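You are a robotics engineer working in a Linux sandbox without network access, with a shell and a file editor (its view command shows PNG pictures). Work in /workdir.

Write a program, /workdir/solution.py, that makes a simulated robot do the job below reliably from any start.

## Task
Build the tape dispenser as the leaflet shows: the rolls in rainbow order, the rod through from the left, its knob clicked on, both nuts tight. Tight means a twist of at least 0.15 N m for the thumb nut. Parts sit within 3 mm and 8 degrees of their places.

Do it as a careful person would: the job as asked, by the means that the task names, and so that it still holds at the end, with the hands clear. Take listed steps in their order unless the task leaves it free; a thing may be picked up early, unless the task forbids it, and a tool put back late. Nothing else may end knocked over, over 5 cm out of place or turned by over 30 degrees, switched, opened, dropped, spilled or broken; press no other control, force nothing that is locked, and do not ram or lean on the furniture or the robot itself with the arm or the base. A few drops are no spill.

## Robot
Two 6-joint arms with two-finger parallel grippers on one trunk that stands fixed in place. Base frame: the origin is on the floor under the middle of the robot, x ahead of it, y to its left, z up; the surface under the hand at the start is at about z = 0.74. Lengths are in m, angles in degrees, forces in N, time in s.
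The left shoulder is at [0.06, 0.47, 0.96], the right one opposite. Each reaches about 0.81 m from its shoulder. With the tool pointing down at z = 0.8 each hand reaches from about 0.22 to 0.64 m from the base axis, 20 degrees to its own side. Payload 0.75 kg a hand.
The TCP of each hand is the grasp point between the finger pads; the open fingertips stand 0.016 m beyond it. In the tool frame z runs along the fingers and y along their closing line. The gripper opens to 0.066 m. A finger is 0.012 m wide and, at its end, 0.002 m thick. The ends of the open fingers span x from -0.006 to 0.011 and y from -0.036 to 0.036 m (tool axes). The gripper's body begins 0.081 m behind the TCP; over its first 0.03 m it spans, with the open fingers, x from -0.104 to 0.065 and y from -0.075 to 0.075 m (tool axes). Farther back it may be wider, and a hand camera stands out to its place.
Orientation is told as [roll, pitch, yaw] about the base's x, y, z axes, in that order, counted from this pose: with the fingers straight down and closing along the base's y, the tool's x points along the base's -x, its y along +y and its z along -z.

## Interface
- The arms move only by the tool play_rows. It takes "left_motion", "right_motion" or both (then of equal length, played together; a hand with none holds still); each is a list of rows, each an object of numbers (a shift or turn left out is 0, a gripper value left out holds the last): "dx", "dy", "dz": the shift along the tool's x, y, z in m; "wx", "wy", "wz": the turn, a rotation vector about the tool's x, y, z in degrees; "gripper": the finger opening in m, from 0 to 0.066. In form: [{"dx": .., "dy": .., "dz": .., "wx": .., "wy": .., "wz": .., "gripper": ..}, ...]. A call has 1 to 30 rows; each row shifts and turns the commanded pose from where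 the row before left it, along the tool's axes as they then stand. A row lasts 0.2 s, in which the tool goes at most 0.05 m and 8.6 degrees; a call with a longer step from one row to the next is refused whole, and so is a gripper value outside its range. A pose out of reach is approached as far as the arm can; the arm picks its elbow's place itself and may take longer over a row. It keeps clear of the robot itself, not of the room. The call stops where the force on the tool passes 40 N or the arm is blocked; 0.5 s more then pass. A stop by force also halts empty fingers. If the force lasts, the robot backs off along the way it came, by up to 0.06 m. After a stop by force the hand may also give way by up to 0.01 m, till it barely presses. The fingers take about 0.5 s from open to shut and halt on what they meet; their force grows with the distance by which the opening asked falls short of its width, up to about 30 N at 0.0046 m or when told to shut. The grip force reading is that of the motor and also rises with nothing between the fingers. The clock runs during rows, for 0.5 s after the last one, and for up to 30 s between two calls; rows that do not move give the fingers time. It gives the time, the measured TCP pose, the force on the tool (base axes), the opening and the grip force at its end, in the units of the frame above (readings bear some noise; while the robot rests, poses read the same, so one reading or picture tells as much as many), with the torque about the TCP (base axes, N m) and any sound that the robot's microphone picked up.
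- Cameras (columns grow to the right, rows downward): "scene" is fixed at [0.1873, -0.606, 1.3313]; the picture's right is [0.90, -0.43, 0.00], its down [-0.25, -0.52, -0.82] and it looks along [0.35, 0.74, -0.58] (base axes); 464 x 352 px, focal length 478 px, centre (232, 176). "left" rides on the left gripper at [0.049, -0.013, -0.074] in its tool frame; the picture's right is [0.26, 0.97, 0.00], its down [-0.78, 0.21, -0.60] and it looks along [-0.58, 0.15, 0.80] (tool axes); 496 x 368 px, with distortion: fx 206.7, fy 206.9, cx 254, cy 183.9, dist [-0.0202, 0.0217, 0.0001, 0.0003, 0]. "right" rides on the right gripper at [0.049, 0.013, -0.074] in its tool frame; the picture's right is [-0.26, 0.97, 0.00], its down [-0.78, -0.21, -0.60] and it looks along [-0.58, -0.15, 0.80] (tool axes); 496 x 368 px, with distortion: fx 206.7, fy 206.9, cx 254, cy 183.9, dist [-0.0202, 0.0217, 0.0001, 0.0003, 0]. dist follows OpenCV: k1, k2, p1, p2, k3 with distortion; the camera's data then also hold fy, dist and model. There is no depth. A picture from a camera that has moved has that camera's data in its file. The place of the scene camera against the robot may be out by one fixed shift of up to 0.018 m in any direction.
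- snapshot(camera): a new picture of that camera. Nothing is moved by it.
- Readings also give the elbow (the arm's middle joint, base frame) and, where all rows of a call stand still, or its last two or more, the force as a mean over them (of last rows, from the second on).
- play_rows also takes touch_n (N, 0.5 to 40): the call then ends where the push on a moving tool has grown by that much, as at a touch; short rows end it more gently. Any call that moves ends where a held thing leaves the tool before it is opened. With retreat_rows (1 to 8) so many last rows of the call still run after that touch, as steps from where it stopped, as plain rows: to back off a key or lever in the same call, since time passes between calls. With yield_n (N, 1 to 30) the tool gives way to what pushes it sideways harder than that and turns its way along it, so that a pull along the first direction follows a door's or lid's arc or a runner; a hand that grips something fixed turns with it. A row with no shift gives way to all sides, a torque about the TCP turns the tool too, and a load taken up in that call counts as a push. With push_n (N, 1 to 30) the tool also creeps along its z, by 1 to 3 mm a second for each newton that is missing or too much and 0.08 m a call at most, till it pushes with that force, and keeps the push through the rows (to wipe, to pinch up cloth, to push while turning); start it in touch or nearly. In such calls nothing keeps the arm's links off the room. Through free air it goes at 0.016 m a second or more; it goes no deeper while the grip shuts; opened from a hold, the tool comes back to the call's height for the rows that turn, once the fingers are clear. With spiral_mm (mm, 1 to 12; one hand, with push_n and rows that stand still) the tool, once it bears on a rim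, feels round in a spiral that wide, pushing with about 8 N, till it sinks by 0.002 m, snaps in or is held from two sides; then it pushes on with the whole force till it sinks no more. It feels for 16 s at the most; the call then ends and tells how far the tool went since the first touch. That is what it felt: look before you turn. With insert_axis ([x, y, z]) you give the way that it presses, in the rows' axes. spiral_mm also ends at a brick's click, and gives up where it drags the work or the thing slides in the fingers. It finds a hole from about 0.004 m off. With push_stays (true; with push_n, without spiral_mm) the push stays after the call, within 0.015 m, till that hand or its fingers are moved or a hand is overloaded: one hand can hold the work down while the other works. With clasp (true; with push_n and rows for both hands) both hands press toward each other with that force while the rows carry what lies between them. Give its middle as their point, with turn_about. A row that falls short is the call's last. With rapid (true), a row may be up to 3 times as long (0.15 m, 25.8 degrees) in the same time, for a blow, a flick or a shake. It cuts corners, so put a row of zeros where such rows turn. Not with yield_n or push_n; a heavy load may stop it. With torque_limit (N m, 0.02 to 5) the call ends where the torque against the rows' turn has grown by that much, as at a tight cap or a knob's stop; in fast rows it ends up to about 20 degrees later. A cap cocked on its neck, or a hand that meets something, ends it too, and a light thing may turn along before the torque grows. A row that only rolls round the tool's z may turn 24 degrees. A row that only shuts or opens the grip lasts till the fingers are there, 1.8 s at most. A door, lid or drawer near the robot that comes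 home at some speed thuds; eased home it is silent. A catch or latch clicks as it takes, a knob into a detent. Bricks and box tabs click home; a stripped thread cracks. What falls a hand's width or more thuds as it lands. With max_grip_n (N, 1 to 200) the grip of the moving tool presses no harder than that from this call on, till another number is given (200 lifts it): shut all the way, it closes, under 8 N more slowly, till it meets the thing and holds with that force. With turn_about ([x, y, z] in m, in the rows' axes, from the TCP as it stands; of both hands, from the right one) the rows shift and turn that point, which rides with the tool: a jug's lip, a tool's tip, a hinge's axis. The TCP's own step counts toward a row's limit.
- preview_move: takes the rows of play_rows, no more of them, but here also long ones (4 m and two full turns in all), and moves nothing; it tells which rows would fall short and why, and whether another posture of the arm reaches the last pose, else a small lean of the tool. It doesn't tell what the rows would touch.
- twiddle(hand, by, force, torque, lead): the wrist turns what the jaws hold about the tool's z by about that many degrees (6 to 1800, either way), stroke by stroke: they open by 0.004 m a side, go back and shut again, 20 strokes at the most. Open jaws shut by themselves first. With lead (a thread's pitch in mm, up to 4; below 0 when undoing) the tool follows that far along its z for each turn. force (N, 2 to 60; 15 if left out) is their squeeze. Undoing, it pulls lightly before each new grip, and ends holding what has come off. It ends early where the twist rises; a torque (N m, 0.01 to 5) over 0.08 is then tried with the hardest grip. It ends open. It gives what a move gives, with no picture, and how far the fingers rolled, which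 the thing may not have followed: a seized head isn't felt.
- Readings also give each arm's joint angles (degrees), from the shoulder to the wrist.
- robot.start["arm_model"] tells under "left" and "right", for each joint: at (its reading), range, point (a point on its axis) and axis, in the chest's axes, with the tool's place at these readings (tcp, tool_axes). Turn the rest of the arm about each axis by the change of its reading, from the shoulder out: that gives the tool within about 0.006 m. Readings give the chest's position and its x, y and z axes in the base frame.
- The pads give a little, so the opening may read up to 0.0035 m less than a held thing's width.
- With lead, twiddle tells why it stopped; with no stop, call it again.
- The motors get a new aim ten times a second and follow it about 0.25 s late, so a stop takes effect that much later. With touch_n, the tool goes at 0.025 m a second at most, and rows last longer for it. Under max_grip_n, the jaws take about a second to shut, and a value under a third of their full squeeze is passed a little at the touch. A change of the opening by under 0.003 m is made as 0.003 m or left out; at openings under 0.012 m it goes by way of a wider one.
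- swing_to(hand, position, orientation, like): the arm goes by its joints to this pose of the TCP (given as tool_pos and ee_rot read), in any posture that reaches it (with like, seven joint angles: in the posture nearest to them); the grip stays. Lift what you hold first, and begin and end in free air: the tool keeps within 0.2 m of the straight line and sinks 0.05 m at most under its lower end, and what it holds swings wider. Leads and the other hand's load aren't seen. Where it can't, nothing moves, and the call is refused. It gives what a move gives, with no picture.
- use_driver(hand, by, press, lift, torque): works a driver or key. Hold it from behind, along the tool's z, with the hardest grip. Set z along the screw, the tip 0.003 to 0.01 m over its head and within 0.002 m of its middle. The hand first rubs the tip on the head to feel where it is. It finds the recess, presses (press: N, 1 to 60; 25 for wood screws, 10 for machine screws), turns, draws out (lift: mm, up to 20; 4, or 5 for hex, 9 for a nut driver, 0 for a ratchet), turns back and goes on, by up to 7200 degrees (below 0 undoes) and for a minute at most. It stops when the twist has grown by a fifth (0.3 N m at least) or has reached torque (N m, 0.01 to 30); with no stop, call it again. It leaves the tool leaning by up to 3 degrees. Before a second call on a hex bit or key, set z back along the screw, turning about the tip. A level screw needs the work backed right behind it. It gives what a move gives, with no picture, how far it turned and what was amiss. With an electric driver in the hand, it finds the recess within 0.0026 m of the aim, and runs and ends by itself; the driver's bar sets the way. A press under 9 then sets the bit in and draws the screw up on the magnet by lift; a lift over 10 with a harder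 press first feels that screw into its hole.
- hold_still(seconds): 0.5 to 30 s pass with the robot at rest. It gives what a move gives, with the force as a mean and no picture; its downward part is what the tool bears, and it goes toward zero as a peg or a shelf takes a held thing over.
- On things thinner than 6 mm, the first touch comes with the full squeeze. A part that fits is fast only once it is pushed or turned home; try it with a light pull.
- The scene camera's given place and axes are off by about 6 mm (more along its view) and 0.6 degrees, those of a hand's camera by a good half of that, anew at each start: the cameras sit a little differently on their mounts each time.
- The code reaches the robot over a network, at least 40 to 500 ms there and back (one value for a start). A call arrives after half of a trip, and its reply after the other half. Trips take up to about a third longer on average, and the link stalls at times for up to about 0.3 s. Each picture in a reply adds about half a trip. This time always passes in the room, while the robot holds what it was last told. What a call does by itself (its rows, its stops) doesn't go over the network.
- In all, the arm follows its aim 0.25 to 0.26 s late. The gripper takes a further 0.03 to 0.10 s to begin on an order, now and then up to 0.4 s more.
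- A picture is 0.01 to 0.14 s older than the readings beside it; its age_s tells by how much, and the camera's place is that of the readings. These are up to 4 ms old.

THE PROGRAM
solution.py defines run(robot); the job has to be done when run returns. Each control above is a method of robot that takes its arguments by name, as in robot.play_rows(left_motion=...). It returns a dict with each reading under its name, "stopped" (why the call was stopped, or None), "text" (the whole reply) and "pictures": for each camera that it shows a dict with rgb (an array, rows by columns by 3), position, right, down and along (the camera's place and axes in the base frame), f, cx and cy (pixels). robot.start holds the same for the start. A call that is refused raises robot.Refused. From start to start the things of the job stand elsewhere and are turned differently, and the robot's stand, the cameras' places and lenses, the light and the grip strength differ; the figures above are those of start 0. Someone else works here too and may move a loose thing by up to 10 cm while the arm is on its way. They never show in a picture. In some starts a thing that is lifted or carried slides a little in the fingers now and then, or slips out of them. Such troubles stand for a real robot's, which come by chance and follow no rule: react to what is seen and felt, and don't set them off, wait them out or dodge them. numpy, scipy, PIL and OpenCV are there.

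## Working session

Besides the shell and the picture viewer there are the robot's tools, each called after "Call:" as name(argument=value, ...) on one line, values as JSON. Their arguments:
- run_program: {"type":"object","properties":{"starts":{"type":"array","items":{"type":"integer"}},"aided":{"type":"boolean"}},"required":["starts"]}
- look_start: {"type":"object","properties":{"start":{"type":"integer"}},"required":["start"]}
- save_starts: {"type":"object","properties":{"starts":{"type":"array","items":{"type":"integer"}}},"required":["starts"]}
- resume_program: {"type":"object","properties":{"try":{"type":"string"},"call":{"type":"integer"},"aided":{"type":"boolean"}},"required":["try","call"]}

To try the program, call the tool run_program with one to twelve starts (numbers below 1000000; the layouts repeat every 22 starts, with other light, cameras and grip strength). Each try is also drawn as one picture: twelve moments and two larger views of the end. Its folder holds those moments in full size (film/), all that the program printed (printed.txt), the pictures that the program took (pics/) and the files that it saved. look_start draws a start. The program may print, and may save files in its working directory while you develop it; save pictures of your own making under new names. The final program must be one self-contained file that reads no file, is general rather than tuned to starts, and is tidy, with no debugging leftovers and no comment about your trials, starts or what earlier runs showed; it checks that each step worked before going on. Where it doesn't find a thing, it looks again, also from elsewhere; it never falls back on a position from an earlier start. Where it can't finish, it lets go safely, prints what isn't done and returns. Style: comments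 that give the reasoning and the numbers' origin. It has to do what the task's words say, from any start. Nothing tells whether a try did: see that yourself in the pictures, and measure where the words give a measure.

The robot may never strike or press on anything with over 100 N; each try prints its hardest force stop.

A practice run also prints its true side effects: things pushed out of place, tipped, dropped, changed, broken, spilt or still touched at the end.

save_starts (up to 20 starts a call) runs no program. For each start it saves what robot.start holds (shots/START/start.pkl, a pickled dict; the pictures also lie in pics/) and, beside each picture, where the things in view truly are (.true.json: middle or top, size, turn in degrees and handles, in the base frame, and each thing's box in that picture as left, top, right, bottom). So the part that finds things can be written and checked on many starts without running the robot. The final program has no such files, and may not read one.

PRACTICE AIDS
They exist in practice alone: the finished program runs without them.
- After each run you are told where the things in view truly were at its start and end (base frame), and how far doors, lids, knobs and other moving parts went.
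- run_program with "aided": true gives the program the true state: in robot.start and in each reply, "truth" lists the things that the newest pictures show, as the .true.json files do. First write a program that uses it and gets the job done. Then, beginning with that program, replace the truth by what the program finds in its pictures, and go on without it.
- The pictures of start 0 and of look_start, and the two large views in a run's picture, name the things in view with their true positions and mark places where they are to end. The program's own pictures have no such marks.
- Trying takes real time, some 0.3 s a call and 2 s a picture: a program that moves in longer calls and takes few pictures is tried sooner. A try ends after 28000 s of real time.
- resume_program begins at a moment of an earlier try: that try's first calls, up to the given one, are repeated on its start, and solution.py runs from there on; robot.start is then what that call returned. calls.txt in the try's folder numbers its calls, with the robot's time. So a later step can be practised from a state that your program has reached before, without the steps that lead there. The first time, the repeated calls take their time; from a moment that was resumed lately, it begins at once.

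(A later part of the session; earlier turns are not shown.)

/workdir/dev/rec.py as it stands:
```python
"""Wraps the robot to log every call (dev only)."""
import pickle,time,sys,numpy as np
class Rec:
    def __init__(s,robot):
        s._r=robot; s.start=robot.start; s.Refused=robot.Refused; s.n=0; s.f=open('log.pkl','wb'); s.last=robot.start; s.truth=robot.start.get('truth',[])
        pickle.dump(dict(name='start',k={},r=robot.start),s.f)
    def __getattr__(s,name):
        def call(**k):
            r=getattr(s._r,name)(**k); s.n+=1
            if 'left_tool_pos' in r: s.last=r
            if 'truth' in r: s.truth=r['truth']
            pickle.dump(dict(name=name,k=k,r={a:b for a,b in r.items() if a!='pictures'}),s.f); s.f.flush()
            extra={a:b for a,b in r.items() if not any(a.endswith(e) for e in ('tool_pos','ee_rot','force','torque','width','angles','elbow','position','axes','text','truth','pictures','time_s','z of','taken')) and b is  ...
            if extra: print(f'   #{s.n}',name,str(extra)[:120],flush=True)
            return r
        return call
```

```bash
cd /workdir && cat src/45_find.py
```

```text
# ---------------------------------------------------------------------------- finding things

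# The air over the table, in cells of 4 mm at some heights (mm).
CELL = 4 * MM
GRID = np.moveaxis(np.mgrid[0.16:0.84:CELL, -0.52:0.52:CELL], 0, -1)
LEVELS = np.array([2, 6, 10, 15, 21, 28, 36, 46, 58, 72, 86, 100])
LEVEL_OF = np.abs(np.arange(101)[:, None] - LEVELS).argmin(1)
HUES = np.exp(1j * np.radians([0, 27, 55, 130, 215, 275]))  # of the rainbow's colours


def cell_of(points):
    cells = np.clip((points[..., :2] - GRID[0, 0]) / CELL + 0.5, 0, np.subtract(GRID.shape[:2], 1)).astype(np.int32)
    return cells[..., 0], cells[..., 1]


def disc(radius):
    return cv2.getStructuringElement(cv2.MORPH_ELLIPSE, (2 * radius + 1,) * 2)


def middle(tints):
    return complex(np.median(np.real(tints)), np.median(np.imag(tints)))


def tops_of(things):
    """The height (mm) of these things over each cell."""
    tops = np.zeros(GRID.shape[:2], np.float32)
    for thing in things:
        for hull in [] if isinstance(thing.parent, Arm) else thing.shape.hulls:
            corners = carry(thing.pose, hull.corners)
            outline = cv2.convexHull(np.stack(cell_of(corners)[::-1], -1))
            tops = np.maximum(tops, cv2.fillConvexPoly(0 * tops, outline, (corners[:, 2].max() - TABLE) / MM))
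    return tops


def mismatch(shape, poses, pictures, samples, cap):
    """For each pose: how far its edges lie from like edges in the pictures, as a share of the cap (pixels)."""
    rows = np.unique(np.linspace(0, len(shape.edges) - 1, samples).astype(int))
    # A pose that is hardly seen must not win, so each starts with a few poor samples.
    total, count = np.full(len(poses), 0.3 * len(rows)), np.full(len(poses), 0.4 * len(rows))
    for picture in pictures:
        between = inv(picture.pose) @ poses
        shown = np.flatnonzero(picture.inside(picture.pixels(between[:, :3, 3]), -10))
        for near in np.array_split(shown, len(shown) // 1500 + 1):
            turned = np.swapaxes(between[near, :3, :3], 1, 2)
            places, tangents, seen = shape.facing(-dot(turned, between[near, None, :3, 3]), rows)
            places, tangents = carry(between[near], places), tangents @ turned
            along = tangents[..., :2] * places[..., 2:] - places[..., :2] * tangents[..., 2:]
            bins = np.rint(np.arctan2(along[..., 0], -along[..., 1]) / np.pi * EDGE_BINS).astype(int) % EDGE_BINS
            distance = picture.edge_distance[(bins, *picture.index(picture.pixels(places)))]
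            seen &= distance < 255
            total[near] += (np.minimum(distance / (4 * cap), 1) * seen).sum(1)
            count[near] += seen.sum(1)
    return total / count


def apart(kind, poses, pose):
    """How far (m) each of the poses leaves a thing's corners from where one pose has them, its symmetry aside."""
    corners = np.vstack([hull.corners for hull in SHAPES[kind].hulls])
    return KDTree(carry(pose, corners)).query(carry(poses, corners[::3]))[0].max(-1)


def convincing(thing):
    """The share of edge samples that a true pose finds at least; a wrong one finds up to half by chance.

    A rack is found before its load, which hides many of its edges.
    """
    return 0.52 if thing.kind in CARRIERS[1:] else 0.7


class Clutter:
    """How high the things that are not part of the kit stand, at the most."""

    def __init__(self, heights):
        self.heights = heights.astype(np.float32)
        self.distances = cv2.distanceTransform((heights == 0).astype(np.uint8), cv2.DIST_L2, 3) * CELL

    def height(self, points):
        heights = self.heights[cell_of(points)]
        return np.where(heights > 0, TABLE + heights * MM, 0)

    def distance(self, points):
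        return self.distances[cell_of(points)]


class Search:
    """Finds things anywhere in a set of pictures that were taken while nothing moved."""

    def __init__(self, world, pictures):
        self.world, self.pictures = world, pictures
        self.seen = self.full = None

    def mat_tint(self, arm):
        """The commonest colour that a camera sees on the middle of the table."""
        if arm not in self.world.mat:
            spots = np.insert(GRID[30:110:4, 65:195:4].reshape(-1, 2), 2, TABLE, 1)
            tints = np.concatenate([np.where(picture.hidden, np.nan, picture.tints())[picture.index(picture.project(spots))]
                                    for picture in self.pictures if picture.arm is arm])
            tints = tints[~np.isnan(tints)]
            self.world.mat[arm] = max(tints[::len(tints) // 200 + 1], key=lambda tint: (np.abs(tints - tint) < 0.09).sum())
        return self.world.mat[arm]

    def background(self, picture):
        """Mask of the bare mat, and of the bare wood of the base and the racks."""
        tints, bright = picture.tints(), picture.rgb.mean(2)
        relative = tints / self.mat_tint(picture.arm)
        mask = (np.abs(relative.real - 1.12) < 0.58) & (np.abs(relative.imag) < 0.22)
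        parts = picture.cover([(thing.shape, thing.pose_in(picture)) for thing in self.world.things if thing.kind not in CARRIERS], 1)
        for carrier in self.world.all(*CARRIERS):
            bare = picture.cover([(carrier.shape, carrier.pose)], 0) & ~parts & ~picture.hidden
            if bare.any():
                mask |= bare & (np.abs(tints - middle(tints[bare])) < 0.16) & (bright > 0.55 * np.median(bright[bare]))
        return mask

    def carve(self):
        """A cell is empty if the background shows through it; full is the belief, from 0 to 1, that it is not."""
        seen, empty = np.zeros((2, len(LEVELS), *GRID.shape[:2]), np.float32)
        for picture in self.pictures:
            told = ~picture.hidden & (picture.rgb[..., 2] < 250)
            background = self.background(picture) & told
            for k, level in enumerate(LEVELS):
                index = picture.index(picture.project(np.insert(GRID, 2, TABLE + level * MM, 2)))
                seen[k] += told[index]
                empty[k] += background[index]
        self.seen = seen[0] >= 2
        self.full = np.clip(1 - 2.5 * empty / (seen + 0.1), 0, 1)
        self.full[:2] = self.full[:3].max(0)  # the sides of metal parts mirror the mat

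    def clutter(self):
        """What fills cells and is no known thing."""
        heights = np.r_[0, LEVELS + 4][np.cumprod(self.full > 0.6, 0).sum(0)].astype(np.float32)
        heights[(cv2.dilate(tops_of(self.world.things), disc(2)) > 0) | (heights < 8)] = 0
        heights[GRID[..., 0] < (BEAM_X + 25) * MM] = 0  # the beam hides this strip
        # Specks are dropped; gaps are closed where a spot of the mat's colour has carved into something.
        return Clutter(cv2.morphologyEx(cv2.morphologyEx(heights, cv2.MORPH_OPEN, disc(3)), cv2.MORPH_CLOSE, disc(4)))

    def guesses(self, kind, turns, count, piled, near):
        """The likeliest poses for a thing that lies, turned in one of the given ways, on the table or piled on known things."""
        tops = tops_of(self.world.things)
        unknown = self.full * (LEVELS[:, None, None] > cv2.dilate(tops, disc(1)))
        # Leaflets and other mats are wider than any thing of the kit; only near a lost thing are they searched.
        allowed = cv2.morphologyEx(unknown[0], cv2.MORPH_OPEN, disc(19 if kind in CARRIERS else 9)) < 0.5
        if near is not None:
            allowed = (allowed | piled) & (norm(GRID - near[:2]) < 0.14)
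        wanted = self.seen & allowed & (cv2.morphologyEx(unknown[:8 if piled else 2].max(0), cv2.MORPH_CLOSE, disc(5)) > 0.3)
        stride = 2 if kind in LONG else 1
        cells = np.argwhere(wanted[::stride, ::stride]) * stride
        tops, unknown = np.pad(cv2.erode(tops, disc(1)) * piled, 40), np.pad(unknown * allowed, ((0,), (40,), (40,)))
        strides, shape = np.array([tops.shape[1], 1]), SHAPES[kind]
        some = self.world.random.permutation(len(shape.inset(0)))[:40]
        places, layers, best = ((cells + 40) @ strides)[:, None], np.array([shape.inset(by)[some] for by in (0, 3, -8)]), []
        for turned in turns:
            points = carry(turned, layers)
            under, inside, outside = places + (np.rint(points[..., :2] / CELL).astype(int) @ strides)[:, None]
            rise = (tops.take(under) - points[0, :, 2] / MM).max(1)
            levels = tops.size * LEVEL_OF.take((rise[:, None] + points[1:, None, :, 2] / MM).astype(int), mode="clip")
            score = (2 * unknown.take(inside + levels[0]) - unknown.take(outside + levels[1])).mean(1)
            keep = np.argsort(-score)[:10 * count // len(turns)]
            best.append((score[keep], shift(np.c_[GRID[tuple(cells[keep].T)], TABLE + rise[keep] * MM]) @ turned))
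        scores, poses = (np.concatenate(each) for each in zip(*best))
        # No single spot may take up all guesses: each further one there counts a little less.
        spots = np.rint(poses[:, :2, 3] / 0.03) @ (100, 1)
        order = np.lexsort((-scores, spots))
        scores[order] -= 5 * (np.arange(len(order)) - np.searchsorted(spots[order], spots[order])) / count
        return poses[np.argsort(-scores)[:count]]

    def refine(self, kind, poses, doubt, others):
        """The few poses, unlike each other and inside none of the others, that fit best after a random walk downhill."""
        shape = SHAPES[kind]

        def fittest(poses, costs, count):
            poses, chosen = poses[np.argsort(costs)[:30 * count]], []
            for other in others:
                cores = carry(inv(other.pose) @ poses, shape.inset(6)[::3])
                poses = poses[np.min([hull.distance(cores).min(1) for hull in other.shape.hulls], 0) > -1 * MM]
            while len(poses) and len(chosen) < count:
                chosen.append(poses[0])
                poses = poses[apart(kind, poses, poses[0]) > 7 * MM]
            return np.reshape(chosen, (-1, 4, 4))

        poses = fittest(poses, mismatch(shape, poses, self.pictures, 30, 7), 12)
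        for size in np.geomspace(0.9, 0.2, 8):
            steps = self.world.random.normal(size=(len(poses), 24, 6)) @ doubt.T * size
            steps[:, 0] = 0
            tried = poses[:, None] @ screw(steps)
            costs = mismatch(shape, tried.reshape(-1, 4, 4), self.pictures, 80, 2 + 3 * size).reshape(-1, 24)
            poses, costs = tried[np.arange(len(poses)), costs.argmin(1)], costs.min(1)
        return fittest(poses, costs, 3)

    def views_of(self, pose, count):
        """The pictures that show a place largest."""
        spots = carry(pose, np.outer((-0.02, 0, 0.02), X))
        return sorted(self.pictures, key=lambda picture: norm(picture.pose[:3, 3] - spots[1])
                      + picture.hidden[picture.index(picture.project(spots))].mean())[:count]

    def accept(self, thing, poses, doubt, parent, least, samples=None, enough=1.0):
        """Take the pose that finds the greatest share of its edges, if that is over the least. Returns the share, or 0."""
        world, saved, best = self.world, self.world.save(), (0, None)
        for pose in poses:
            pictures = self.views_of(pose, 20 if thing.kind in CARRIERS else 8)
            world.set(thing, pose, doubt, parent)
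            share, count = world.adjust(pictures, [thing])[thing]
            trace_try(thing, pose, share, count)
            if count >= (samples or len(thing.shape.edges)) and share > max(least, best[0] + 0.02):
                best = share, world.save()
            world.restore(saved, pictures)
            if best[0] > enough:
                break
        world.restore(best[1] or saved, self.pictures)
        return best[0]

    def seated(self, thing, seat, least, samples=None):
        return self.accept(thing, combine(seat.pose, IN_SEAT.get(thing.kind, EYE)), ANYHOW / 3, seat.carrier, least, samples, 0.8)

    def find(self, thing, near=None):
        """Look in the free seats first, then for the thing lying plainly, then for it leaning on something.

        A lost thing may also hang where it left the hand, or be poorly seen between its neighbours.
        """
        world, kind, least = self.world, thing.kind, convincing(thing)
        seats = sorted(free_seats(world, kind), key=lambda seat: mismatch(thing.shape, seat.pose[None], self.pictures, 200, 4)[0])
        doubt = ON_TABLE if kind in CARRIERS else ANYHOW
        ways = (turns_of(kind), 1000, False), (turns_of(kind, world.random), 12000, True)
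        return (any(self.seated(thing, seat, least) for seat in seats[:2])
                or any(self.accept(thing, self.refine(kind, self.guesses(kind, *way, near), doubt, world.things), doubt, None, least)
                       for way in ways)
                or near is not None and (self.around(thing, thing.pose, doubt / 2, [] if kind in LONG else world.things, least)
                                         or any(self.seated(thing, seat, least - 0.1) for seat in seats if seat.has(thing, 13, 30))))

    def around(self, thing, pose, doubt, others, least, samples=None):
        """Search four times as far round a pose as the thing is expected to move."""
        poses = self.refine(thing.kind, pose @ screw(self.world.random.normal(size=(1500, 6)) @ doubt.T * 4), doubt, others)
        return self.accept(thing, poses, doubt, thing.parent, least, samples)

    def track(self, thing):
        """Follow a thing that may have moved a little. False if it is not there, None if it is out of sight."""
        world, saved, pose, doubt = self.world, self.world.save(), thing.pose, play_of(thing)
        seat = next((seat for seat in seats_on(world.things, thing.kind) if seat.carrier is thing.parent and seat.has(thing, 13, 30)), None)
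        if seat and seat.has(thing):  # starting from the seat each time, errors cannot add up
            world.set(thing, seat.pose, doubt / 1.5, seat.carrier)
        else:
            world.loosen(thing, doubt)
        share, count = world.adjust(self.views_of(pose, 10), [thing], 6)[thing]
        trace_track(self, thing, pose, share, count)
        if count >= 12 and share < convincing(thing) + 0.1:
            if seat:
                share = self.seated(thing, seat, share + 0.04, 0.7 * count) or share
            if not thing.fast:
                others = [other for other in world.things if seat and other is not thing]
                share = self.around(thing, pose, doubt, others, max(share + 0.04, convincing(thing)), 0.7 * count) or share
            trace_track(self, thing, pose, share, 0)
        if count < 12 or share < min(convincing(thing) - 0.1, 0.55 if thing.parent else 1):
            world.restore(saved, self.pictures)
            return None if count < 12 or thing.fast else False
        return True

    def take_stock(self):
        """Check each known thing and search for the others: the carriers first, as their bare wood shows up the parts."""
        world, arms_before = self.world, self.world.covariance[:36, :36].copy()
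        for group in (world.kit[:len(CARRIERS)], world.kit[len(CARRIERS):]):
            for thing in group:
                if thing in world.things and thing.parent not in world.arms and self.track(thing) is False:
                    world.forget(thing)
            self.carve()
            for near in (False, True):
                for thing in group:
                    if thing not in world.things and not (near and thing.local is EYE):
                        self.find(thing, thing.pose[:3, 3] if near else None)
        # The search has used each picture many times over, so the estimate is made once more from its old doubts.
        for thing in world.things:
            world.set(thing, thing.pose, play_of(thing), thing.parent)
        world.covariance = block_diag(arms_before, *(world.covariance[thing.columns, thing.columns] for thing in world.kit))
        world.adjust(self.pictures, world.things, 3)
        if len({picture.arm for picture in self.pictures}) > 1:  # one hand alone sees too little of the table
            world.clutter = self.clutter()
        rolls = world.all("roll")
        hues = np.array([HUES[roll.number] if roll.parent in world.arms else self.hue_of(roll) for roll in rolls])
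        for k, number in zip(*linear_sum_assignment(np.abs(hues[:, None] - HUES) ** 2)):
            rolls[k].number, rolls[k].name = number, RAINBOW[number] + " roll"

    def hue_of(self, roll):
        """The hue of a roll's tape, as a complex number of size 1."""
        normals = turn(X, SPINS)[:, :3, 2] @ roll.pose[:3, :3].T
        spots, tints = roll.pose[:3, 3] + 21 * MM * normals, []
        for picture in self.views_of(roll.pose, 10):
            index = picture.index(picture.project(spots))
            facing = (dot(normals, unit(picture.pose[:3, 3] - spots)) > 0.3) & (normals[:, 2] > normals[:, 2].max() - 0.4)
            tints.extend(picture.tints()[index][facing & ~picture.hidden[index]])
        return np.exp(1j * np.angle(middle(tints))) if tints else 0


def turns_of(kind, random=None):
    """A thing's plain ways to lie, at every yaw; with a random source, leaning ones."""
    turns = combine(turn(Z, np.arange(0, 360, 4 if kind in LONG else 10)), RESTS[kind])
    turns[:, :3, 3] = 0
    if random and kind not in CARRIERS:
        leans = random.normal(size=(700, 6)) * spread(0, (8, 8, 2) if kind in LONG else (25, 25, 5))
        return screw(leans) @ turns[random.integers(len(turns), size=len(leans))]
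    chosen = []
    while len(turns):
        chosen.append(turns[0])
        turns = turns[angle_between(turns[:, None], combine(turns[0], SYMMETRY[kind])).min(1) > 1]
    return np.array(chosen)
```

```bash
cd /workdir && cat src/40_plan.py
```

```text
# ---------------------------------------------------------------------------- planning

# The joints' ranges, less a margin. A straighter elbow reads its own friction as a force stop,
# and near a straight wrist the two rolling joints would have to race.
LOWEST = np.array([-60, -70, 38, -150, 10, -168])
HIGHEST = np.array([120, 68.3, 165, 150, 121, 168])
STEEPEST = 58.0  # the hand's body meets the table if the tool leans farther
PLAY = 9 * MM    # the jaws open this much wider than what they are to take
DETOUR = 5.0     # the cost of putting a thing down on the way to take it anew
PARK = np.array([5.0, -25, 120, 0, 80, 0])  # drawn back beside the work, where an arm neither hides nor hinders


def gaps(solids, obstacles, enough):
    """Least distance, up to enough, from each of a stack of placings of some solids to the obstacles."""
    least = np.full(len(solids[0][1]), enough)
    others = [(hull, inv(pose), carry(pose, hull.centre[None])[0]) for shape, pose in obstacles for hull in shape.hulls]
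    for shape, poses in solids:
        for hull in shape.hulls:
            centres = carry(poses, hull.centre[None])
            apart = norm(centres - np.reshape([each[2] for each in others], (-1, 3))) - [each[0].radius for each in others]
            for k in np.flatnonzero(apart.min(0) < hull.radius + enough):
                other, back, _ = others[k]
                near = np.flatnonzero((apart[:, k] < hull.radius + least) & (least > 0))
                near = near[other.parted(hull, back @ poses[near]) < least[near]]
                near = near[hull.parted(other, inv(back @ poses[near])) < least[near]]
                if len(near):
                    least[near] = np.minimum(least[near], other.gap(hull, back @ poses[near]))
    return least


def tilt_of(tools):
    return np.degrees(np.arccos(np.clip(-tools[..., 2, 2], -1, 1)))


def stretch_cost(shoulder, elbow):
    cost = (np.maximum(72 - elbow, 0) / 20) ** 2 + (np.maximum(50 - elbow, 0) / 5) ** 2
    return np.where((elbow < LOWEST[2]) | (shoulder > HIGHEST[1]), UNABLE, cost)


def posture_cost(joints):
    wrist = (np.maximum(30 - joints[..., 4], 0) / 15) ** 2 + (joints[..., 3] / 110) ** 2 + (joints[..., 5] / 250) ** 2
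    outside = ((joints < LOWEST) | (joints > HIGHEST)).any(-1)
    return stretch_cost(joints[..., 1], joints[..., 2]) + wrist + UNABLE * outside


def lean_cost(tools):
    # Jaws that do not close level press the thing on its support, and the lower finger soon meets that.
    return (tilt_of(tools) / 55) ** 2 + (tools[..., 2, 1] / 0.45) ** 2


def holds(kind, pose):
    """All tool poses from above that hold a thing lying so, with the number of each one's grasp and a cost for leaning."""
    tools = combine(pose, SYMMETRY[kind], GRASPS[kind].poses)
    rows = np.flatnonzero((tilt_of(tools) < STEEPEST) & (np.abs(tools[:, 2, 1]) < 0.6))
    return tools[rows], rows % len(GRASPS[kind].poses), lean_cost(tools[rows])


def released(kind, seat):
    """Where a thing is let go: plates slide the last bit, which leaves the fingers room beside the rolls."""
    return mm(z=4 if kind in PLATES else 0.5) @ seat.pose


def least_by(numbers, costs, count):
    """The least cost (last axis) for each number below count."""
    return np.stack([costs[..., numbers == k].min(-1, initial=UNABLE) for k in range(count)], -1)


class Planner:
    """Chooses grasps, ways and places to look from. It moves nothing."""

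    def __init__(self, world):
        self.world = world
        self.arms = world.arms

    def other(self, arm):
        return self.arms[arm is self.arms[0]]

    def standing(self, but=()):
        """Solids of the things that no hand holds, but for some and what rides on them."""
        return [(thing.shape, thing.pose) for thing in self.world.things
                if not {thing, thing.parent} & {*but, *self.arms}]

    def room(self, arm, joints, width, but=(), rival=(), loaded=False):
        """The room around a hand for each row of joints, in mm as they count for a finger, up to 10: to known things, and to clutter.

        The hand's body swings farther and is known less well, so it needs more. The robot itself
        keeps its arms apart, so the rival's solids need the most.
        """
        solids, obstacles = arm.solids(joints, width), self.standing(but) + [(BEAM, EYE)]
        fine = solids[:2] + [(thing.shape, solids[2][1] @ thing.local)
                             for thing in self.world.things if loaded and thing.parent is arm]
        rooms, heights = [gaps(fine, obstacles, 10 * MM), gaps(solids[2:], obstacles, 25 * MM) / 2.5], []
        if rival:
            rooms.append((gaps(fine + solids[2:], rival, 45 * MM) - 15 * MM) / 3)
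        for group, floor, share in ((fine, TABLE - 6 * MM, 1), (solids[2:], TABLE, 0.4)):
            points = np.hstack([carry(poses, hull.points[::3]) for shape, poses in group for hull in shape.hulls])
            rooms.append((points[..., 2].min(1) - floor) * share)
            heights.append((points[..., 2] - self.world.clutter.height(points)).min(1))
        # The clutter's heights are upper bounds, so reaching into them is costly but not ruled out.
        return np.array([np.min(rooms, 0) / MM, np.interp(np.min(heights, 0) / MM, (-40, 0, 12), (1.2, 4, 10))])

    def price(self, arm, tools, widths, costs=0.0, **around):
        """The cost of putting the tool in each pose with its fingers so wide."""
        joints = arm.joints_for(tools)
        costs = costs + posture_cost(joints)
        able = np.flatnonzero(costs < UNABLE)
        if len(able):
            room, over = self.room(arm, joints[able], np.broadcast_to(widths, costs.shape)[able], **around)
            costs[able] += UNABLE * (room < 0.3) + (np.maximum(6 - room, 0) / 2.2) ** 2 + (np.maximum(7 - over, 0) / 1.5) ** 2
        return costs

    def handling(self, arm, thing, pose, play, wanted=None, rival=()):
        """For each grasp: the cost of the best tool pose on a thing lying so, and that pose. play is the opening to spare."""
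        grasps = GRASPS[thing.kind]
        tools, numbers, costs = holds(thing.kind, pose)
        if wanted is not None:
            costs[~wanted[numbers]] = UNABLE
        costs = self.price(arm, tools, grasps.widths[numbers] + play, costs, but=[thing], rival=rival)
        best = np.tile(EYE, (len(grasps.poses), 1, 1))
        for row in np.argsort(-costs):
            best[numbers[row]] = tools[row]
        return least_by(numbers, costs, len(grasps.poses)), best

    def rough(self, arm, kind, local, carriers):
        """The same from reach alone, for a thing that rides on each of a stack of level carriers."""
        tools, numbers, costs = holds(kind, local)
        wrists = carry(inv(arm.root) @ carriers, tools[:, :3, 3] - HAND * tools[:, :3, 2])
        costs = costs + stretch_cost(*arm.reach(wrists)[1:])
        # How far the low parts of the hand reach back toward the beam depends on the carrier's heading alone.
        hand = np.hstack([carry(tools, np.vstack([hull.corners for hull in arm.palm.hulls])),
                          carry(tools, mm(0, (-40, 40), -45)[:, :3, 3])])
        headings, which = np.unique(carriers[:, 0, :3], axis=0, return_inverse=True)
        back = np.where(hand[..., 2:] + carriers[0, 2, 3] < BEAM_Z * MM, hand @ headings.T, np.inf).min(1).T[which]
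        costs = costs + UNABLE * (carriers[:, :1, 3] + back < (BEAM_X + 10) * MM)
        return least_by(numbers, costs, len(GRASPS[kind].poses))

    def takes(self, thing):
        """For each arm, the cost and the tool pose of each grasp. After mishaps, chance brings other grasps to the fore."""
        takes = {arm: self.handling(arm, thing, thing.pose, PLAY) for arm in self.arms}
        return {arm: (costs + self.world.random.uniform(0, 2 * max(thing.mishaps - 1, 0), len(costs)), tools)
                for arm, (costs, tools) in takes.items()}

    def puts(self, thing, seat):
        """For each arm that may fill a seat on the base, the cost of doing so with each grasp."""
        puts = {}
        for arm in self.arms:
            puts[arm] = self.handling(arm, thing, released(thing.kind, seat), PLAY / 3)[0] + GRASPS[thing.kind].costs
            if thing.kind == "rod":
                puts[arm] += self.handling(arm, thing, seat.pose @ mm(RUN_UP["rod"]), 0)[0]
            if thing.kind == "knob":  # the other hand has to back the rod
                rod = self.world.all("rod")[0]
                puts[arm] += (self.handling(self.other(arm), rod, rod.pose, PLAY)[0] + GRASPS["rod"].costs).min()
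        return puts

    def pairing(self, things, seats):
        """Which of some like parts goes to which seat next.

        The hardest pair comes first, while there are still free seats in which to hand it over.
        """
        takes, puts = [self.takes(thing) for thing in things], [self.puts(things[0], seat) for seat in seats]
        costs = np.array([[min(min((take[arm][0] + put[arm]).min() for arm in put),
                               2 * DETOUR + min(take[arm][0].min() for arm in put) + min(each.min() for each in put.values()))
                           for put in puts] for take in takes])
        row, column = max(zip(*linear_sum_assignment(costs)), key=lambda pair: costs[pair] * (costs[pair] < UNABLE))
        return things[row], seats[column]

    def transfer(self, thing, seat):
        """The next carry of a thing toward its seat.

        Returns the whole cost, the arm, the tool's pose on the thing, its width there, and where to put it.
        That is None if the thing can be taken but not set down squarely.
        """
        grasps, takes, puts = GRASPS[thing.kind], self.takes(thing), self.puts(thing, seat)

        def cheapest(onward, place):
            arm = min(onward, key=lambda arm: (takes[arm][0] + onward[arm]).min())
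            costs = takes[arm][0] + onward[arm]
            return costs.min(), arm, takes[arm][1][costs.argmin()], grasps.widths[costs.argmin()], place

        best = cheapest(puts, seat)
        if best[0] < min(take[0].min() for take in takes.values()) + min(put.min() for put in puts.values()) + DETOUR + 1:
            return best
        places, guesses = self.stopovers(thing), []
        for place in places:
            there = {arm: self.rough(arm, thing.kind, place.pose, EYE[None])[0] for arm in self.arms}
            guesses.append(min((takes[arm][0] + there[arm]).min() for arm in takes)
                           + min((there[arm] + puts[arm]).min() for arm in puts) + DETOUR)
        order = np.argsort(guesses)
        for k in [k for k in order if places[k].carrier][:8] + [k for k in order if not places[k].carrier][:12]:
            if guesses[k] < min(best[0] - 1, UNABLE):
                pose = places[k].pose
                later = min((self.handling(arm, thing, pose, PLAY, puts[arm] < UNABLE)[0] + puts[arm]).min() for arm in puts)
                first = {arm: self.handling(arm, thing, pose, PLAY / 3, takes[arm][0] < UNABLE)[0] + later + DETOUR
                         for arm in takes}
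                best = min(best, cheapest(first, places[k]), key=lambda option: option[0])
        return best if best[0] < UNABLE else cheapest(dict.fromkeys(self.arms, min(put.min() for put in puts.values())), None)

    def setting(self, thing, places):
        """The cheapest of some places for a thing as it is held: the cost, the place, and the turn of its symmetry."""
        arm, turns = thing.parent, combine(SYMMETRY[thing.kind])
        tools = combine([released(thing.kind, place) for place in places], inv(thing.local @ turns))
        costs = self.price(arm, tools, arm.width + PLAY / 3, lean_cost(tools), but=[thing])
        return costs.min(), places[costs.argmin() // len(turns)], turns[costs.argmin() % len(turns)]

    def stopovers(self, thing):
        """Where a thing can wait for another grasp: on the mat, where plates and rolls have to lie flat, or those in free seats."""
        thin = thing.kind in PLATES + ["roll"]
        poses = self.free_spots(thing, RESTS[thing.kind][:1 if thin else None], np.arange(0, 360, 360 if thing.kind == "roll" else 20))
        return thin * free_seats(self.world, thing.kind) + [Seat(None, pose) for pose in self.world.random.permutation(poses)[:400]]

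    def free_spots(self, thing, rests, yaws, margin=0.025):
        """Poses for a thing on the bare mat, with a margin to everything else."""
        x, y = np.mgrid[0.24:0.62:0.03, -0.3:0.3:0.03].reshape(2, -1)
        poses = combine(shift(np.c_[x, y, 0 * x + TABLE]), turn(Z, yaws), rests)
        outline = np.vstack([hull.points[::4] for hull in thing.shape.hulls[:2]])
        poses = poses[self.world.clutter.distance(carry(poses, outline)).min(1) > margin]
        return poses[gaps([(thing.shape, poses)], self.standing([thing]), margin) >= margin] if len(poses) else poses

    def detours(self, arm, goal):
        """The joints at the corners of ever wider ways to a goal: straight, over the top, and round by some point."""
        ends, random = np.array([arm.joints, arm.joints_for(goal)]), self.world.random
        for k, height in enumerate([0, 0.09, 0.13, 0.18, 0.24, 0.32, *random.uniform(0.05, 0.2, 40)]):
            over = np.array([arm.pose, goal])
            over[:, 2, 3] = np.maximum(over[:, 2, 3], TABLE + height)
            corners = arm.joints_for(over)
            if k > 5:
                corners = np.insert(corners, 1, random.normal(dot(random.dirichlet((1, 1, 1), 6), np.c_[corners.T, PARK]), 15), 0)
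            yield [ends[0], *np.clip(corners, np.minimum(LOWEST, ends.min(0)), np.maximum(HIGHEST, ends.max(0))), ends[1]]

    def route(self, arm, goal):
        """Joints along a way to the goal that keeps clear of everything, as low as it can be; or None."""
        rival, best = self.other(arm).solids(self.other(arm).joints, self.other(arm).width), (np.inf, None)
        for stops in self.detours(arm, goal):
            if len(stops) > 4 and best[0] < 4:
                break
            path = np.vstack([np.linspace(a, b, int(np.abs((b - a) / (1, 1, 1, 3, 3, 5)).max()) + 2)
                              for a, b in zip(stops, stops[1:])])
            room = self.room(arm, path, arm.width, rival=rival, loaded=True).min(0)
            places = arm.pose_at(path)[:, :3, 3]
            # Near a tight start or goal the way may be as tight as they are.
            need = np.min([room[end] - 1 + norm(places - places[end]) / MM / 8 for end in (0, -1)], 0)
            lack = (np.minimum(need, 9.5) - room).max()
            if lack <= 0:
                return path
            if lack < best[0] and room.min() > min(room[0], room[-1], 4) - 1:
                best = lack, path
        return best[1]

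    def viewpoints(self, arm, targets, rival, unlike, across):
        """Tool poses, best first, from which a hand's camera sees the target points.

        They keep clear of the rival's solids, differ from its sight line, and look across the direction that matters most.
        """
        centre, distance = targets.mean(0), 0.15
        ahead = np.degrees(np.arctan2(*(centre - arm.shoulder)[1::-1]))
        tools = combine(shift(centre), turn(Z, ahead + np.array([-35, 0, 35])), turn(Y, (0, -25, -50)), TOOL_DOWN,
                        turn(Z, np.arange(0, 360, 30)))
        # This sight line passes just beyond the open fingertips, where they hide nothing.
        sight = arm.mount[:3, :3] @ unit(Z - 0.25 * Y)
        reaches = distance * np.array([1, 1.3, 1.8])
        tools = combine(tools, shift(-arm.mount[:3, 3] - np.outer(reaches, sight)))
        joints, eyes = arm.joints_for(tools), (tools @ arm.mount)[:, :3, 3]
        costs = 3 * np.log(norm(eyes - centre) / distance) + np.abs(joints - arm.joints).sum(1) / 400
        costs += 3 * np.maximum(unit(centre - eyes) @ unlike, 0) ** 4 + 4 * (unit(centre - eyes) @ across) ** 2
        near = [thing for thing in self.world.things if norm(thing.pose[:3, 3] - centre) < 12 * MM]
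        for target in targets:
            hidden = np.zeros(len(tools), bool)
            for shape, pose in [*rival, *self.standing(near), (BEAM, EYE)]:
                for hull in shape.hulls:
                    hidden |= hull.blocks(carry(inv(pose), target[None])[0], carry(inv(pose), eyes), -1 * MM)
            costs += hidden * 6 / len(targets)
        first = np.argsort(costs + posture_cost(joints))[:120]
        costs = self.price(arm, tools[first], WIDE, costs[first], rival=rival)
        order = np.argsort(costs)
        return tools[first[order[costs[order] < 12]]]
```

```bash
cd /workdir && cat dev/loader.py ed.py && cat dev/drive.py && grep -n "^def \|^    \"\"\"" dev/lib.py
```

```text
import sys; sys.path.insert(0,'/workdir/dev')
from drive import *
@guard
def run(robot):
    job=begin(robot)
    job.build(); job.leave(); save(job,'done')
def edit(f,*pairs):
    import glob
    f=glob.glob(f'/workdir/src/{f}*')[0] if '/' not in f else f
    s=open(f).read()
    for a,b in zip(pairs[::2],pairs[1::2]):
        if isinstance(a,tuple):
            i=s.index(a[0]); j=s.index(a[1],i+1) if a[1] else len(s); s=s[:i]+b+s[j:]
        else:
            assert a in s,'missing: '+a
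            s=s.replace(a,b)
    open(f,'w').write(s)
"""Dev driver: saves the job at each step and resumes from such a state."""
import lib
from lib import *
from rec import Rec
import traceback,resource
class Enough(Exception): pass
def save(job,tag=''):
    if lib.SEEN: trace('   stock',' | '.join(lib.SEEN)); lib.SEEN.clear()
    if os.path.exists('/workdir/tmp/limit') and tag!='error':
        job.tr=getattr(job,'tr',0)+(tag=='trouble')
    R=job.robot; T=job.troubles; job.robot=job.troubles=None; pickle.dump(job,open(f'state{R.n:04d}.pkl','wb')); job.robot=R; job.troubles=T
    trace('== STATE',tag,'t=%.0f cpu=%.0f mem=%d'%(R.last['time_s'],time.process_time(),resource.getrusage(0).ru_maxrss//1000))
    if tag=='trouble' and job.tr>=int(open('/workdir/tmp/limit').read()): raise Enough
lib.trace_state=save
def trouble(job,t):
    if not isinstance(t,Trouble): traceback.print_exc(-3,file=sys.stdout)
    save(job,'trouble')
lib.trace_trouble=trouble
def begin(robot,resume=None):
    """resume: {start:(run,call)}"""
    sys.stdout=open('out.txt','w',buffering=1); R=Rec(robot); s=int(os.getcwd().split('start')[1].split('_')[0])
    if robot.start['time_s']>0:
        run,n=resume[s]; job=pickle.load(open(glob.glob(f'/workdir/runs/{run:03d}_start{s}*/state{n:04d}.pkl')[0],'rb')); job.robot=R; R.n=n
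        lib.JOB=job; job.tr=0; job.troubles=Trouble,robot.Refused,ValueError,IndexError
        for a in job.arms:
            q=a.joints; a.update(robot.start); trace('resumed',a.name,f1(a.joints-q))
    else:
        job=lib.JOB=Job(R)
    job.s=s
    return job
def guard(f):
    def run(robot):
        try: f(robot)
        except Enough: pass
        except Exception: traceback.print_exc(-3,file=sys.stdout); save(lib.JOB,'error')
    return run
6:def trace(*a): print(*(['#%d'%JOB.robot.n] if JOB else []),*a)
7:def trace_picture(rig,p):
9:def trace_move(arm,before,path,commands,pull):
13:def load(run):
23:def draw(W,p,things=None,s=3,box=None,robot=False,gam=0.75):
38:def around(W,p,c,half,s,things=None,**k):
40:def montage(ims,n,f):
44:def tw(M): return twist_of(M)/spread(1,1)
45:def calib(W):
47:def best_views(W,P,thing,n,local=(0,0,0),key=None):
48:    """pictures in which a local point of a thing is nearest and not hidden by the fingers"""
54:def zoomed(W,p,c,half_mm,size=330,**k):
57:def calls(run):
63:def jac(arm,q):
66:def plan_view(W,tag='',s=2,extra=()):
75:def trace_try(thing,pose,share,count):
77:def f1(v): return '['+' '.join('%.1f'%x for x in np.ravel(v))+']'
79:def trace_track(S,thing,pose,share,count):
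84:def light(p):
89:def dump_look(W,pictures,things,tag='look'):
94:def trace_look(job,pictures,things):
96:def get_look(run,n):
100:def state(run,n=-1):
103:def why(job,arm,q,width,but=(),rival=None):
104:    """what limits the room of a hand at these joints"""
115:def truly(L,n,name,near=None):
116:    """true centres (mm, base frame), yaw and tilt of the things of this name at call n"""
121:def story(run,a,b,name,arm='left',at=None):
122:    """true place (base axes) of the named thing nearest to a hand, beside the hand's estimated tips, call by call"""
130:def pictures_of(run,W,a,b):
131:    """the pictures that a try took between two calls"""
141:def explain(W,t,n=4):
142:    """the best-reaching tool poses on a thing, and what is in their way"""
149:def commands(run,name):
150:    """for each call that moves this arm: (call, commanded joints at its end, joints read, force, stopped)"""
```

```bash
cd /workdir && sed -n '/^def \(plate\|rod\|knob\|palm\|finger\)/,/^$/p;/^[A-Z_, ]* = /p' src/10_shapes.py | head -120
```

```text
ALONG_X = turn(unit(X + Y + Z), 120)  # a prism's x, y, z become y, z, x
BASE_TOP, AXIS_Y, AXIS_Z, ROLL_Z = 16.0, 24.0, 33.0, 31.0
SLOTS = [-80.5, -52.0, -26.0, 0.0, 26.0, 52.0, 80.5]
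POCKETS = [-65.0, -39.0, -13.0, 13.0, 39.0, 65.0]
STUDS, STUD_Y, COLLAR_TOP, STUD_TOP = [-70.0, 70.0], -42.0, 28.0, 54.0
PLATE_FOOT = -28.0  # from the hole down to a plate's lower edge
RACK_SLOTS = [-93.0, -62.0, -31.0, 0.0, 31.0, 62.0, 93.0]
RACK_POCKETS = [-102.0, -68.0, -34.0, 0.0, 34.0, 68.0, 102.0]
RAINBOW = ["red", "orange", "yellow", "green", "blue", "violet"]
def plate_shape(thickness, height, rounding):
    top = PLATE_FOOT + height - rounding
    outline = np.vstack([[(-25, PLATE_FOOT), (25, PLATE_FOOT)],
                         arc(25 - rounding, top, rounding, np.linspace(0, 90, 6)),
                         arc(rounding - 25, top, rounding, np.linspace(90, 180, 6))])
    shape = Shape(4).prism(outline, -thickness / 2, thickness / 2, ALONG_X)
    for side in (-1, 1):
        shape.rim(circle(6.9, sides=12), side * thickness / 2, side, ALONG_X, inner=True)
    return shape

SHAPES = {
FINGERTIP = 16.3
WIDE = 0.066
PAD_X = 2.5  # the middle of the fingertip is this far beside the TCP
def finger_shape(side):
    return (Shape()
            .solid(np.array(block((-2.5, 7.5), (0, 2), [FINGERTIP]) + block((-17, 19), (5.5, 21), [-38])) * (1, side, 1), spacing=3)
            .solid(np.array(block((-17, 20), (5.5, 27), [-38]) + block((-23, 28), (7, 30), (-47, -81))) * (1, side, 1), spacing=10))

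def palm_shape(side):
    return (Shape()
            .solid(block((-32, 32), (-75, 75), (-81, -112)), spacing=15)  # the fingers' rail
            .solid(block((30, 66), (-5 * side, 31 * side), (-66, -108)), spacing=15)  # the camera
            .solid(block((-106, -30), (-25, 25), (-81, -155)), spacing=15)  # the bracket opposite
            .solid(block((-34, 34), (-34, 34), (-112, -230)), spacing=25))

FINGERS = {side: finger_shape(side) for side in (-1, 1)}
FOREARM = Shape().solid(block((-35, 35), (-45, 45), (-310, 20)), spacing=30)
BEAM_X, BEAM_Z = 185.0, 842.0
BEAM = Shape().solid(block((-100, BEAM_X), (-380, 380), (700, BEAM_Z)), spacing=10)
```

```bash
cd /workdir && sed -n '/^SHAPES = {/,/^FINGERTIP/p' src/10_shapes.py; sed -n 57,62p dev/lib.py; sed -n 75,175p dev/lib.py
```

```text
SHAPES = {
    "base": base_shape(),
    "plate rack": slotted(Shape(6).prism(rectangle(0, 0, 220, 66), 0, BASE_TOP), RACK_SLOTS, 0),
    "roll rack": roll_rack_shape(),
    "rest": rest_shape(),
    "roll": Shape(4).cylinder(20.8, -7.5, 7.5, ALONG_X, bore=15.6),
    "divider": plate_shape(4, 54, 15),
    "end plate": plate_shape(9, 62, 15),
    "rod": Shape(5).cylinder(10.6, -100.6, -81.2, ALONG_X).cylinder(6, -81.2, 98, ALONG_X),
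    "knob": Shape(3).cylinder(10.8, -9.7, 9.7, ALONG_X).rim(circle(6.3, sides=12), -9.7, -1, ALONG_X, inner=True),
    "bar": bar_shape(),
    "nut": Shape(3).cylinder(12.1, -2.3, 7.5, bore=2.6).cylinder(7.5, -7.5, -2.3),
}

# The hand in its tool frame, from the robot's description and its own pictures. A finger is drawn
# from its inner tip outward; its inner face leans away by 5 degrees, so flat things are held at the tip.
FINGERTIP = 16.3
def calls(run):
    out=[]
    with open(f'/workdir/runs/{run}/log.pkl','rb') as f:
        while True:
            try: out.append(pickle.load(f))
            except Exception: return out
def trace_try(thing,pose,share,count):
    if os.environ.get('V'): print("   try", thing.name, pose[:3, 3] / MM, "%.2f" % share, count, tw(inv(pose) @ thing.pose))
def f1(v): return '['+' '.join('%.1f'%x for x in np.ravel(v))+']'
SEEN=[]
def trace_track(S,thing,pose,share,count):
    d=tw(inv(pose)@thing.pose)
    SEEN.append('%s %.2f/%d d%.1f,%.1f'%(thing.name[:7],share,count,norm(d[:3]),skew(thing.kind,pose,thing.pose)))
    if share<.6 or share>1 and len(S.pictures)>4: trace('   LOW',thing.name,'%.2f/%d'%(share,count),f1(d))
    if share<.6 and len(S.pictures)<5: dump_look(S.world,S.pictures,[thing],'low')
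def light(p):
    import copy
    p=copy.copy(p)
    for k in('features','edge_distance','hidden','glare'): p.__dict__.pop(k,None)
    return p
def dump_look(W,pictures,things,tag='look'):
    os.makedirs('looks',exist_ok=True); P=[light(p) for p in pictures]
    for p in P: p.rgb=None
    c=W.clutter; W.clutter=None
    pickle.dump((W,P,things),open(f'looks/{tag}{pictures[-1].i:04d}.pkl','wb')); W.clutter=c
def trace_look(job,pictures,things):
    trace('   see',''.join(p.arm.name[0] for p in pictures),' | '.join(SEEN)); SEEN.clear(); dump_look(job.world,pictures,things)
def get_look(run,n):
    d=sorted(glob.glob(f'/workdir/runs/*{run}'))[-1]; W,P,T=pickle.load(open(sorted(glob.glob(f'{d}/looks/*{int(n):04d}.pkl'))[0],'rb'))
    for p in P: p.rgb=cv2.imread(f'{d}/looks/{p.i}.png')[:,:,::-1].copy()
    return W,P,T
def state(run,n=-1):
    d=sorted(glob.glob(f'/workdir/runs/*{run}'))[-1]; F=sorted(glob.glob(d+'/state*.pkl'))
    return pickle.load(open(F[n] if n<0 else f'{d}/state{n:04d}.pkl','rb'))
def why(job,arm,q,width,but=(),rival=None):
    """what limits the room of a hand at these joints"""
    P=job.planner; S=arm.solids(q[None],width); out={}
    for t in job.world.things:
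        if t not in but and t.parent not in job.arms: out[t.name]=min(out.get(t.name,99),gaps(S[:2],[(t.shape,t.pose)],.03)[0]/MM,gaps(S[2:],[(t.shape,t.pose)],.03)[0]/MM/2.5)
    out['beam']=min(gaps(S[:2],[(BEAM,EYE)],.03)[0]/MM,gaps(S[2:],[(BEAM,EYE)],.03)[0]/MM/2.5)
    o=P.other(arm); out['rival']=(gaps(S,rival or o.solids(o.joints,o.width),.06)[0]/MM-15)/3
    for nm,G in(('fingers',S[:2]),('body',S[2:])):
        p=np.hstack([carry(M,h.points) for s,M in G for h in s.hulls])[0]; out['clutter '+nm]=(p[:,2]-job.world.clutter.height(p)).min()/MM
    out['table']=(p[:,2].min()-TABLE)/MM*.4
    return f1(q)+' '+', '.join('%s %.1f'%kv for kv in out.items() if kv[1]<9.9)
Thing.mishaps=0; Thing.fast=False; Arm.in_step=True
def truly(L,n,name,near=None):
    """true centres (mm, base frame), yaw and tilt of the things of this name at call n"""
    T=L[n]['r'].get('truth',[]); b=next(t for k in range(n,-1,-1) for t in L[k]['r'].get('truth',[]) if t['name']=='dispenser base')
    B=shift(np.r_[b['centre'][:2],TABLE])@turn(Z,b['yaw'])
    out=[np.r_[(inv(B)@shift(t['centre']))[:3,3]/MM,(t['yaw']-b['yaw']+90)%180-90,t['tilt']] for t in T if name in t['name']]
    return min(out,key=lambda x:norm(x[:3]-near),default=np.zeros(5)) if near else out
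def story(run,a,b,name,arm='left',at=None):
    """true place (base axes) of the named thing nearest to a hand, beside the hand's estimated tips, call by call"""
    L=calls(run); A=(get_look(run,at)[0] if at else state(run)).arms[arm=='right']
    for n in range(a,b):
        r=L[n]['r']
        if 'left_tool_pos' not in r or arm+'_motion' not in L[n]['k']: continue
        A.update(r); b_=next(t for k in range(n,-1,-1) for t in L[k]['r'].get('truth',[]) if t['name']=='dispenser base')
        B=shift(np.r_[b_['centre'][:2],TABLE])@turn(Z,b_['yaw']); M=inv(B)@A.pose@TIPS
        print(n,f1(truly(L,n,name,tuple(M[:3,3]/MM))),'tips',f1(M[:3,3]/MM),'z',M[:2,2],'w %.1f'%(A.width/MM),f1(A.force),'base',f1(np.array(b_['centre'][:2])/MM),b_['yaw'])
def pictures_of(run,W,a,b):
    """the pictures that a try took between two calls"""
    run=sorted(glob.glob(f'/workdir/runs/*{run}'))[-1].split('/')[-1]; L=calls(run); P=[]; keep=[(x.read_pose,x.joints,x.width) for x in W.arms]
    for n in range(a,b):
        if L[n]['name']=='snapshot':
            arm=W.arms[L[n]['k']['camera']=='right']; r=next(L[k]['r'] for k in range(n,0,-1) if 'left_tool_pos' in L[k]['r'])
            for x in W.arms: x.update(r)
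            D=dict(L[0]['r']['pictures'][arm.name]); M=arm.read_pose@arm.read_mount
            D.update(rgb=cv2.imread(f'/workdir/runs/{run}/looks/{n}.png')[:,:,::-1].copy(),position=M[:3,3],right=M[:3,0],down=M[:3,1],along=M[:3,2]); p=Picture(D,arm,W.arms); p.i=n; P.append(p)
    for x,k in zip(W.arms,keep): x.read_pose,x.joints,x.width=k
    return P
def explain(W,t,n=4):
    """the best-reaching tool poses on a thing, and what is in their way"""
    class J: pass
    J.world=W; J.arms=W.arms; J.planner=Planner(W)
    for a in W.arms:
        tools,num,c=holds(t.kind,t.pose); q=a.joints_for(tools); w=GRASPS[t.kind].widths[num]+PLAY
        full=J.planner.price(a,tools,w,c,but=[t]); pc=posture_cost(q)+c
        for k in np.argsort(full+pc)[:n]: print(a.name[0],'grasp',num[k],'w%.0f tilt %.0f'%(w[k]/MM-9,tilt_of(tools[k])),'cost %.1f/%.1f'%(full[k],pc[k]),why(J,a,q[k],w[k],[t],[(BEAM,mm(-900))]))
def commands(run,name):
    """for each call that moves this arm: (call, commanded joints at its end, joints read, force, stopped)"""
    L=calls(run); A=Arm(name,L[0]['r']); C=A.read_pose; out=[]
    for n,l in enumerate(L):
        r,k=l['r'],l['k']
        if l['name']=='swing_to' and k['hand']==name:
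            C=shift(k['position']); C[:3,:3]=Rotation.from_euler('xyz',k['orientation'],degrees=True).as_matrix()@TOOL_DOWN[:3,:3]
        elif name+'_motion' in k:
            for row in k[name+'_motion']: C=C@screw(np.array([round(row.get(x,0),4 if x[0]=='d' else 2) for x in('dx','dy','dz','wx','wy','wz')])*spread(1000,1))
        else: continue
        A.update(r)
        if r['stopped'] or 'out of reach' in r['text']: C=A.forward(A.joints+A.lag(A.joints)[0])
        out.append((n,A.inverse(C),A.joints,A.force,r['stopped'],len(k.get(name+'_motion',[])),r['time_s']))
    return A,out
```

```bash
cd /workdir && grep -h "grip " runs/019_*/out.txt | awk '{n=$3; if($4=="roll"||$4=="plate") n=$4; print n, $NF, $(NF-2)}' | sort | awk '{k=$1" "$2; a[k]=a[k]" "$3} END{for(k in a) print k":"substr(a[k],1,60)" ..."substr(a[k],length(a[k])-25)}' | sort; grep -h "grip bar" runs/019_start37/out.txt runs/019_start28/out.txt; grep -h "fetch bar" runs/019_start37/out.txt
```

```text
bar 18: 17.2 17.2 17.3 17.3 17.3 17.3 17.4 17.4 ...3 17.3 17.3 17.3 17.4 17.4
base 35: 34.3 34.3 34.3 34.3 34.4 34.4 34.4 34.4 34.4 34.4 34.5 34.5 ...4 34.4 34.5 34.5 34.5 34.6
divider 4: 0.0 2.7 2.7 2.7 2.7 2.7 2.8 2.8 2.8 2.8 2.8 2.8 2.8 2.8 2.8 ....0 3.1 3.1 3.1 3.1 3.1 3.1
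divider 50: 49.0 49.0 49.0 49.2 49.2 49.2 49.2 ...0 49.0 49.2 49.2 49.2 49.2
knob 22: 15.4 20.4 20.7 20.8 20.8 20.8 21.0 21.1 21.1 21.2 ...8 20.8 21.0 21.1 21.1 21.2
nut 24: 0.0 22.4 22.4 23.5 23.7 23.7 23.7 23.9 24.0 24.1 ...7 23.7 23.7 23.9 24.0 24.1
plate 50: 49.2 49.3 ... 49.2 49.3
plate 9: 7.8 7.8 7.8 7.8 7.8 7.8 7.8 7.8 7.8 7.9 7.9 8.0 8.0 8.0 8.0 ....0 8.0 8.0 8.1 8.1 8.2 8.2
rod 12: 10.9 ... 10.9
rod 22: 20.4 20.4 20.4 20.4 20.5 20.5 20.5 20.5 20.6 20.6 20.6 20.6 ...7 20.7 20.7 20.7 20.8 20.8
roll 15: 14.0 14.0 14.0 14.3 14.3 14.3 14.3 14.3 14.3 14.3 14.3 14.3 ...3 14.4 14.4 14.4 14.4 14.5
roll 18: 14.4 14.8 14.8 14.8 14.8 ... 14.4 14.8 14.8 14.8 14.8
roll 42: 40.0 40.0 40.1 40.1 40.1 40.2 40.2 40.2 40.3 40.3 40.3 40.3 ...4 41.4 41.4 41.4 41.4 41.4
roll 6: 0.0 0.0 0.0 3.6 5.6 6.2 6.8 ....0 0.0 0.0 3.6 5.6 6.2 6.8
#1092    grip bar [-1.1 0.6 -1.0 0.3 0.4 0.1] width 17.2 of 18
#1112    grip bar [0.0 -0.6 0.2 0.2 0.1 -0.0] width 17.2 of 18
#927    grip bar [-2.8 -0.0 1.2 0.8 0.0 -0.1] width 17.3 of 18
#1083 fetch bar left 10.6 lean 42 to None [420.0 -90.0 746.0]
#1106 fetch bar right 0.2 lean 1 to base [0.0 -42.0 34.0]
```

```bash
cd /workdir && grep -n -B3 "cannot be put" runs/019_start37/out.txt | cut -c1-170 | head -24
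```

```text
53-#215 fetch violet roll left 7.6 lean 19 to base [-65.0 24.0 31.0]
54-#219    see l roll ra 0.99/142 d0.6,0.2 | violet  1.00/26 d0.4,0.8
55-#222    grip violet roll [0.2 0.2 -0.5 -0.3 -0.1 -0.1] width 14.8 of 18
56:Looking again: the violet roll cannot be put in place as it is held
--
70-#323 fetch violet roll left 7.8 lean 15 to base [-65.0 24.0 31.0]
71-#325    see l roll ra 0.97/135 d0.6,0.0 | violet  0.92/25 d0.6,1.8
72-#329    grip violet roll [-0.9 0.3 -1.0 -0.0 -0.4 -0.2] width 14.4 of 18
73:Looking again: the violet roll cannot be put in place as it is held
--
84-#419 fetch violet roll left 8.0 lean 16 to base [-65.0 24.0 31.0]
85-#421    see l roll ra 0.98/114 d0.5,0.0 | violet  1.00/26 d0.2,0.9
86-#429    grip violet roll [-0.5 0.7 0.2 0.2 -0.4 0.2] width 14.8 of 18
87:Looking again: the violet roll cannot be put in place as it is held
```

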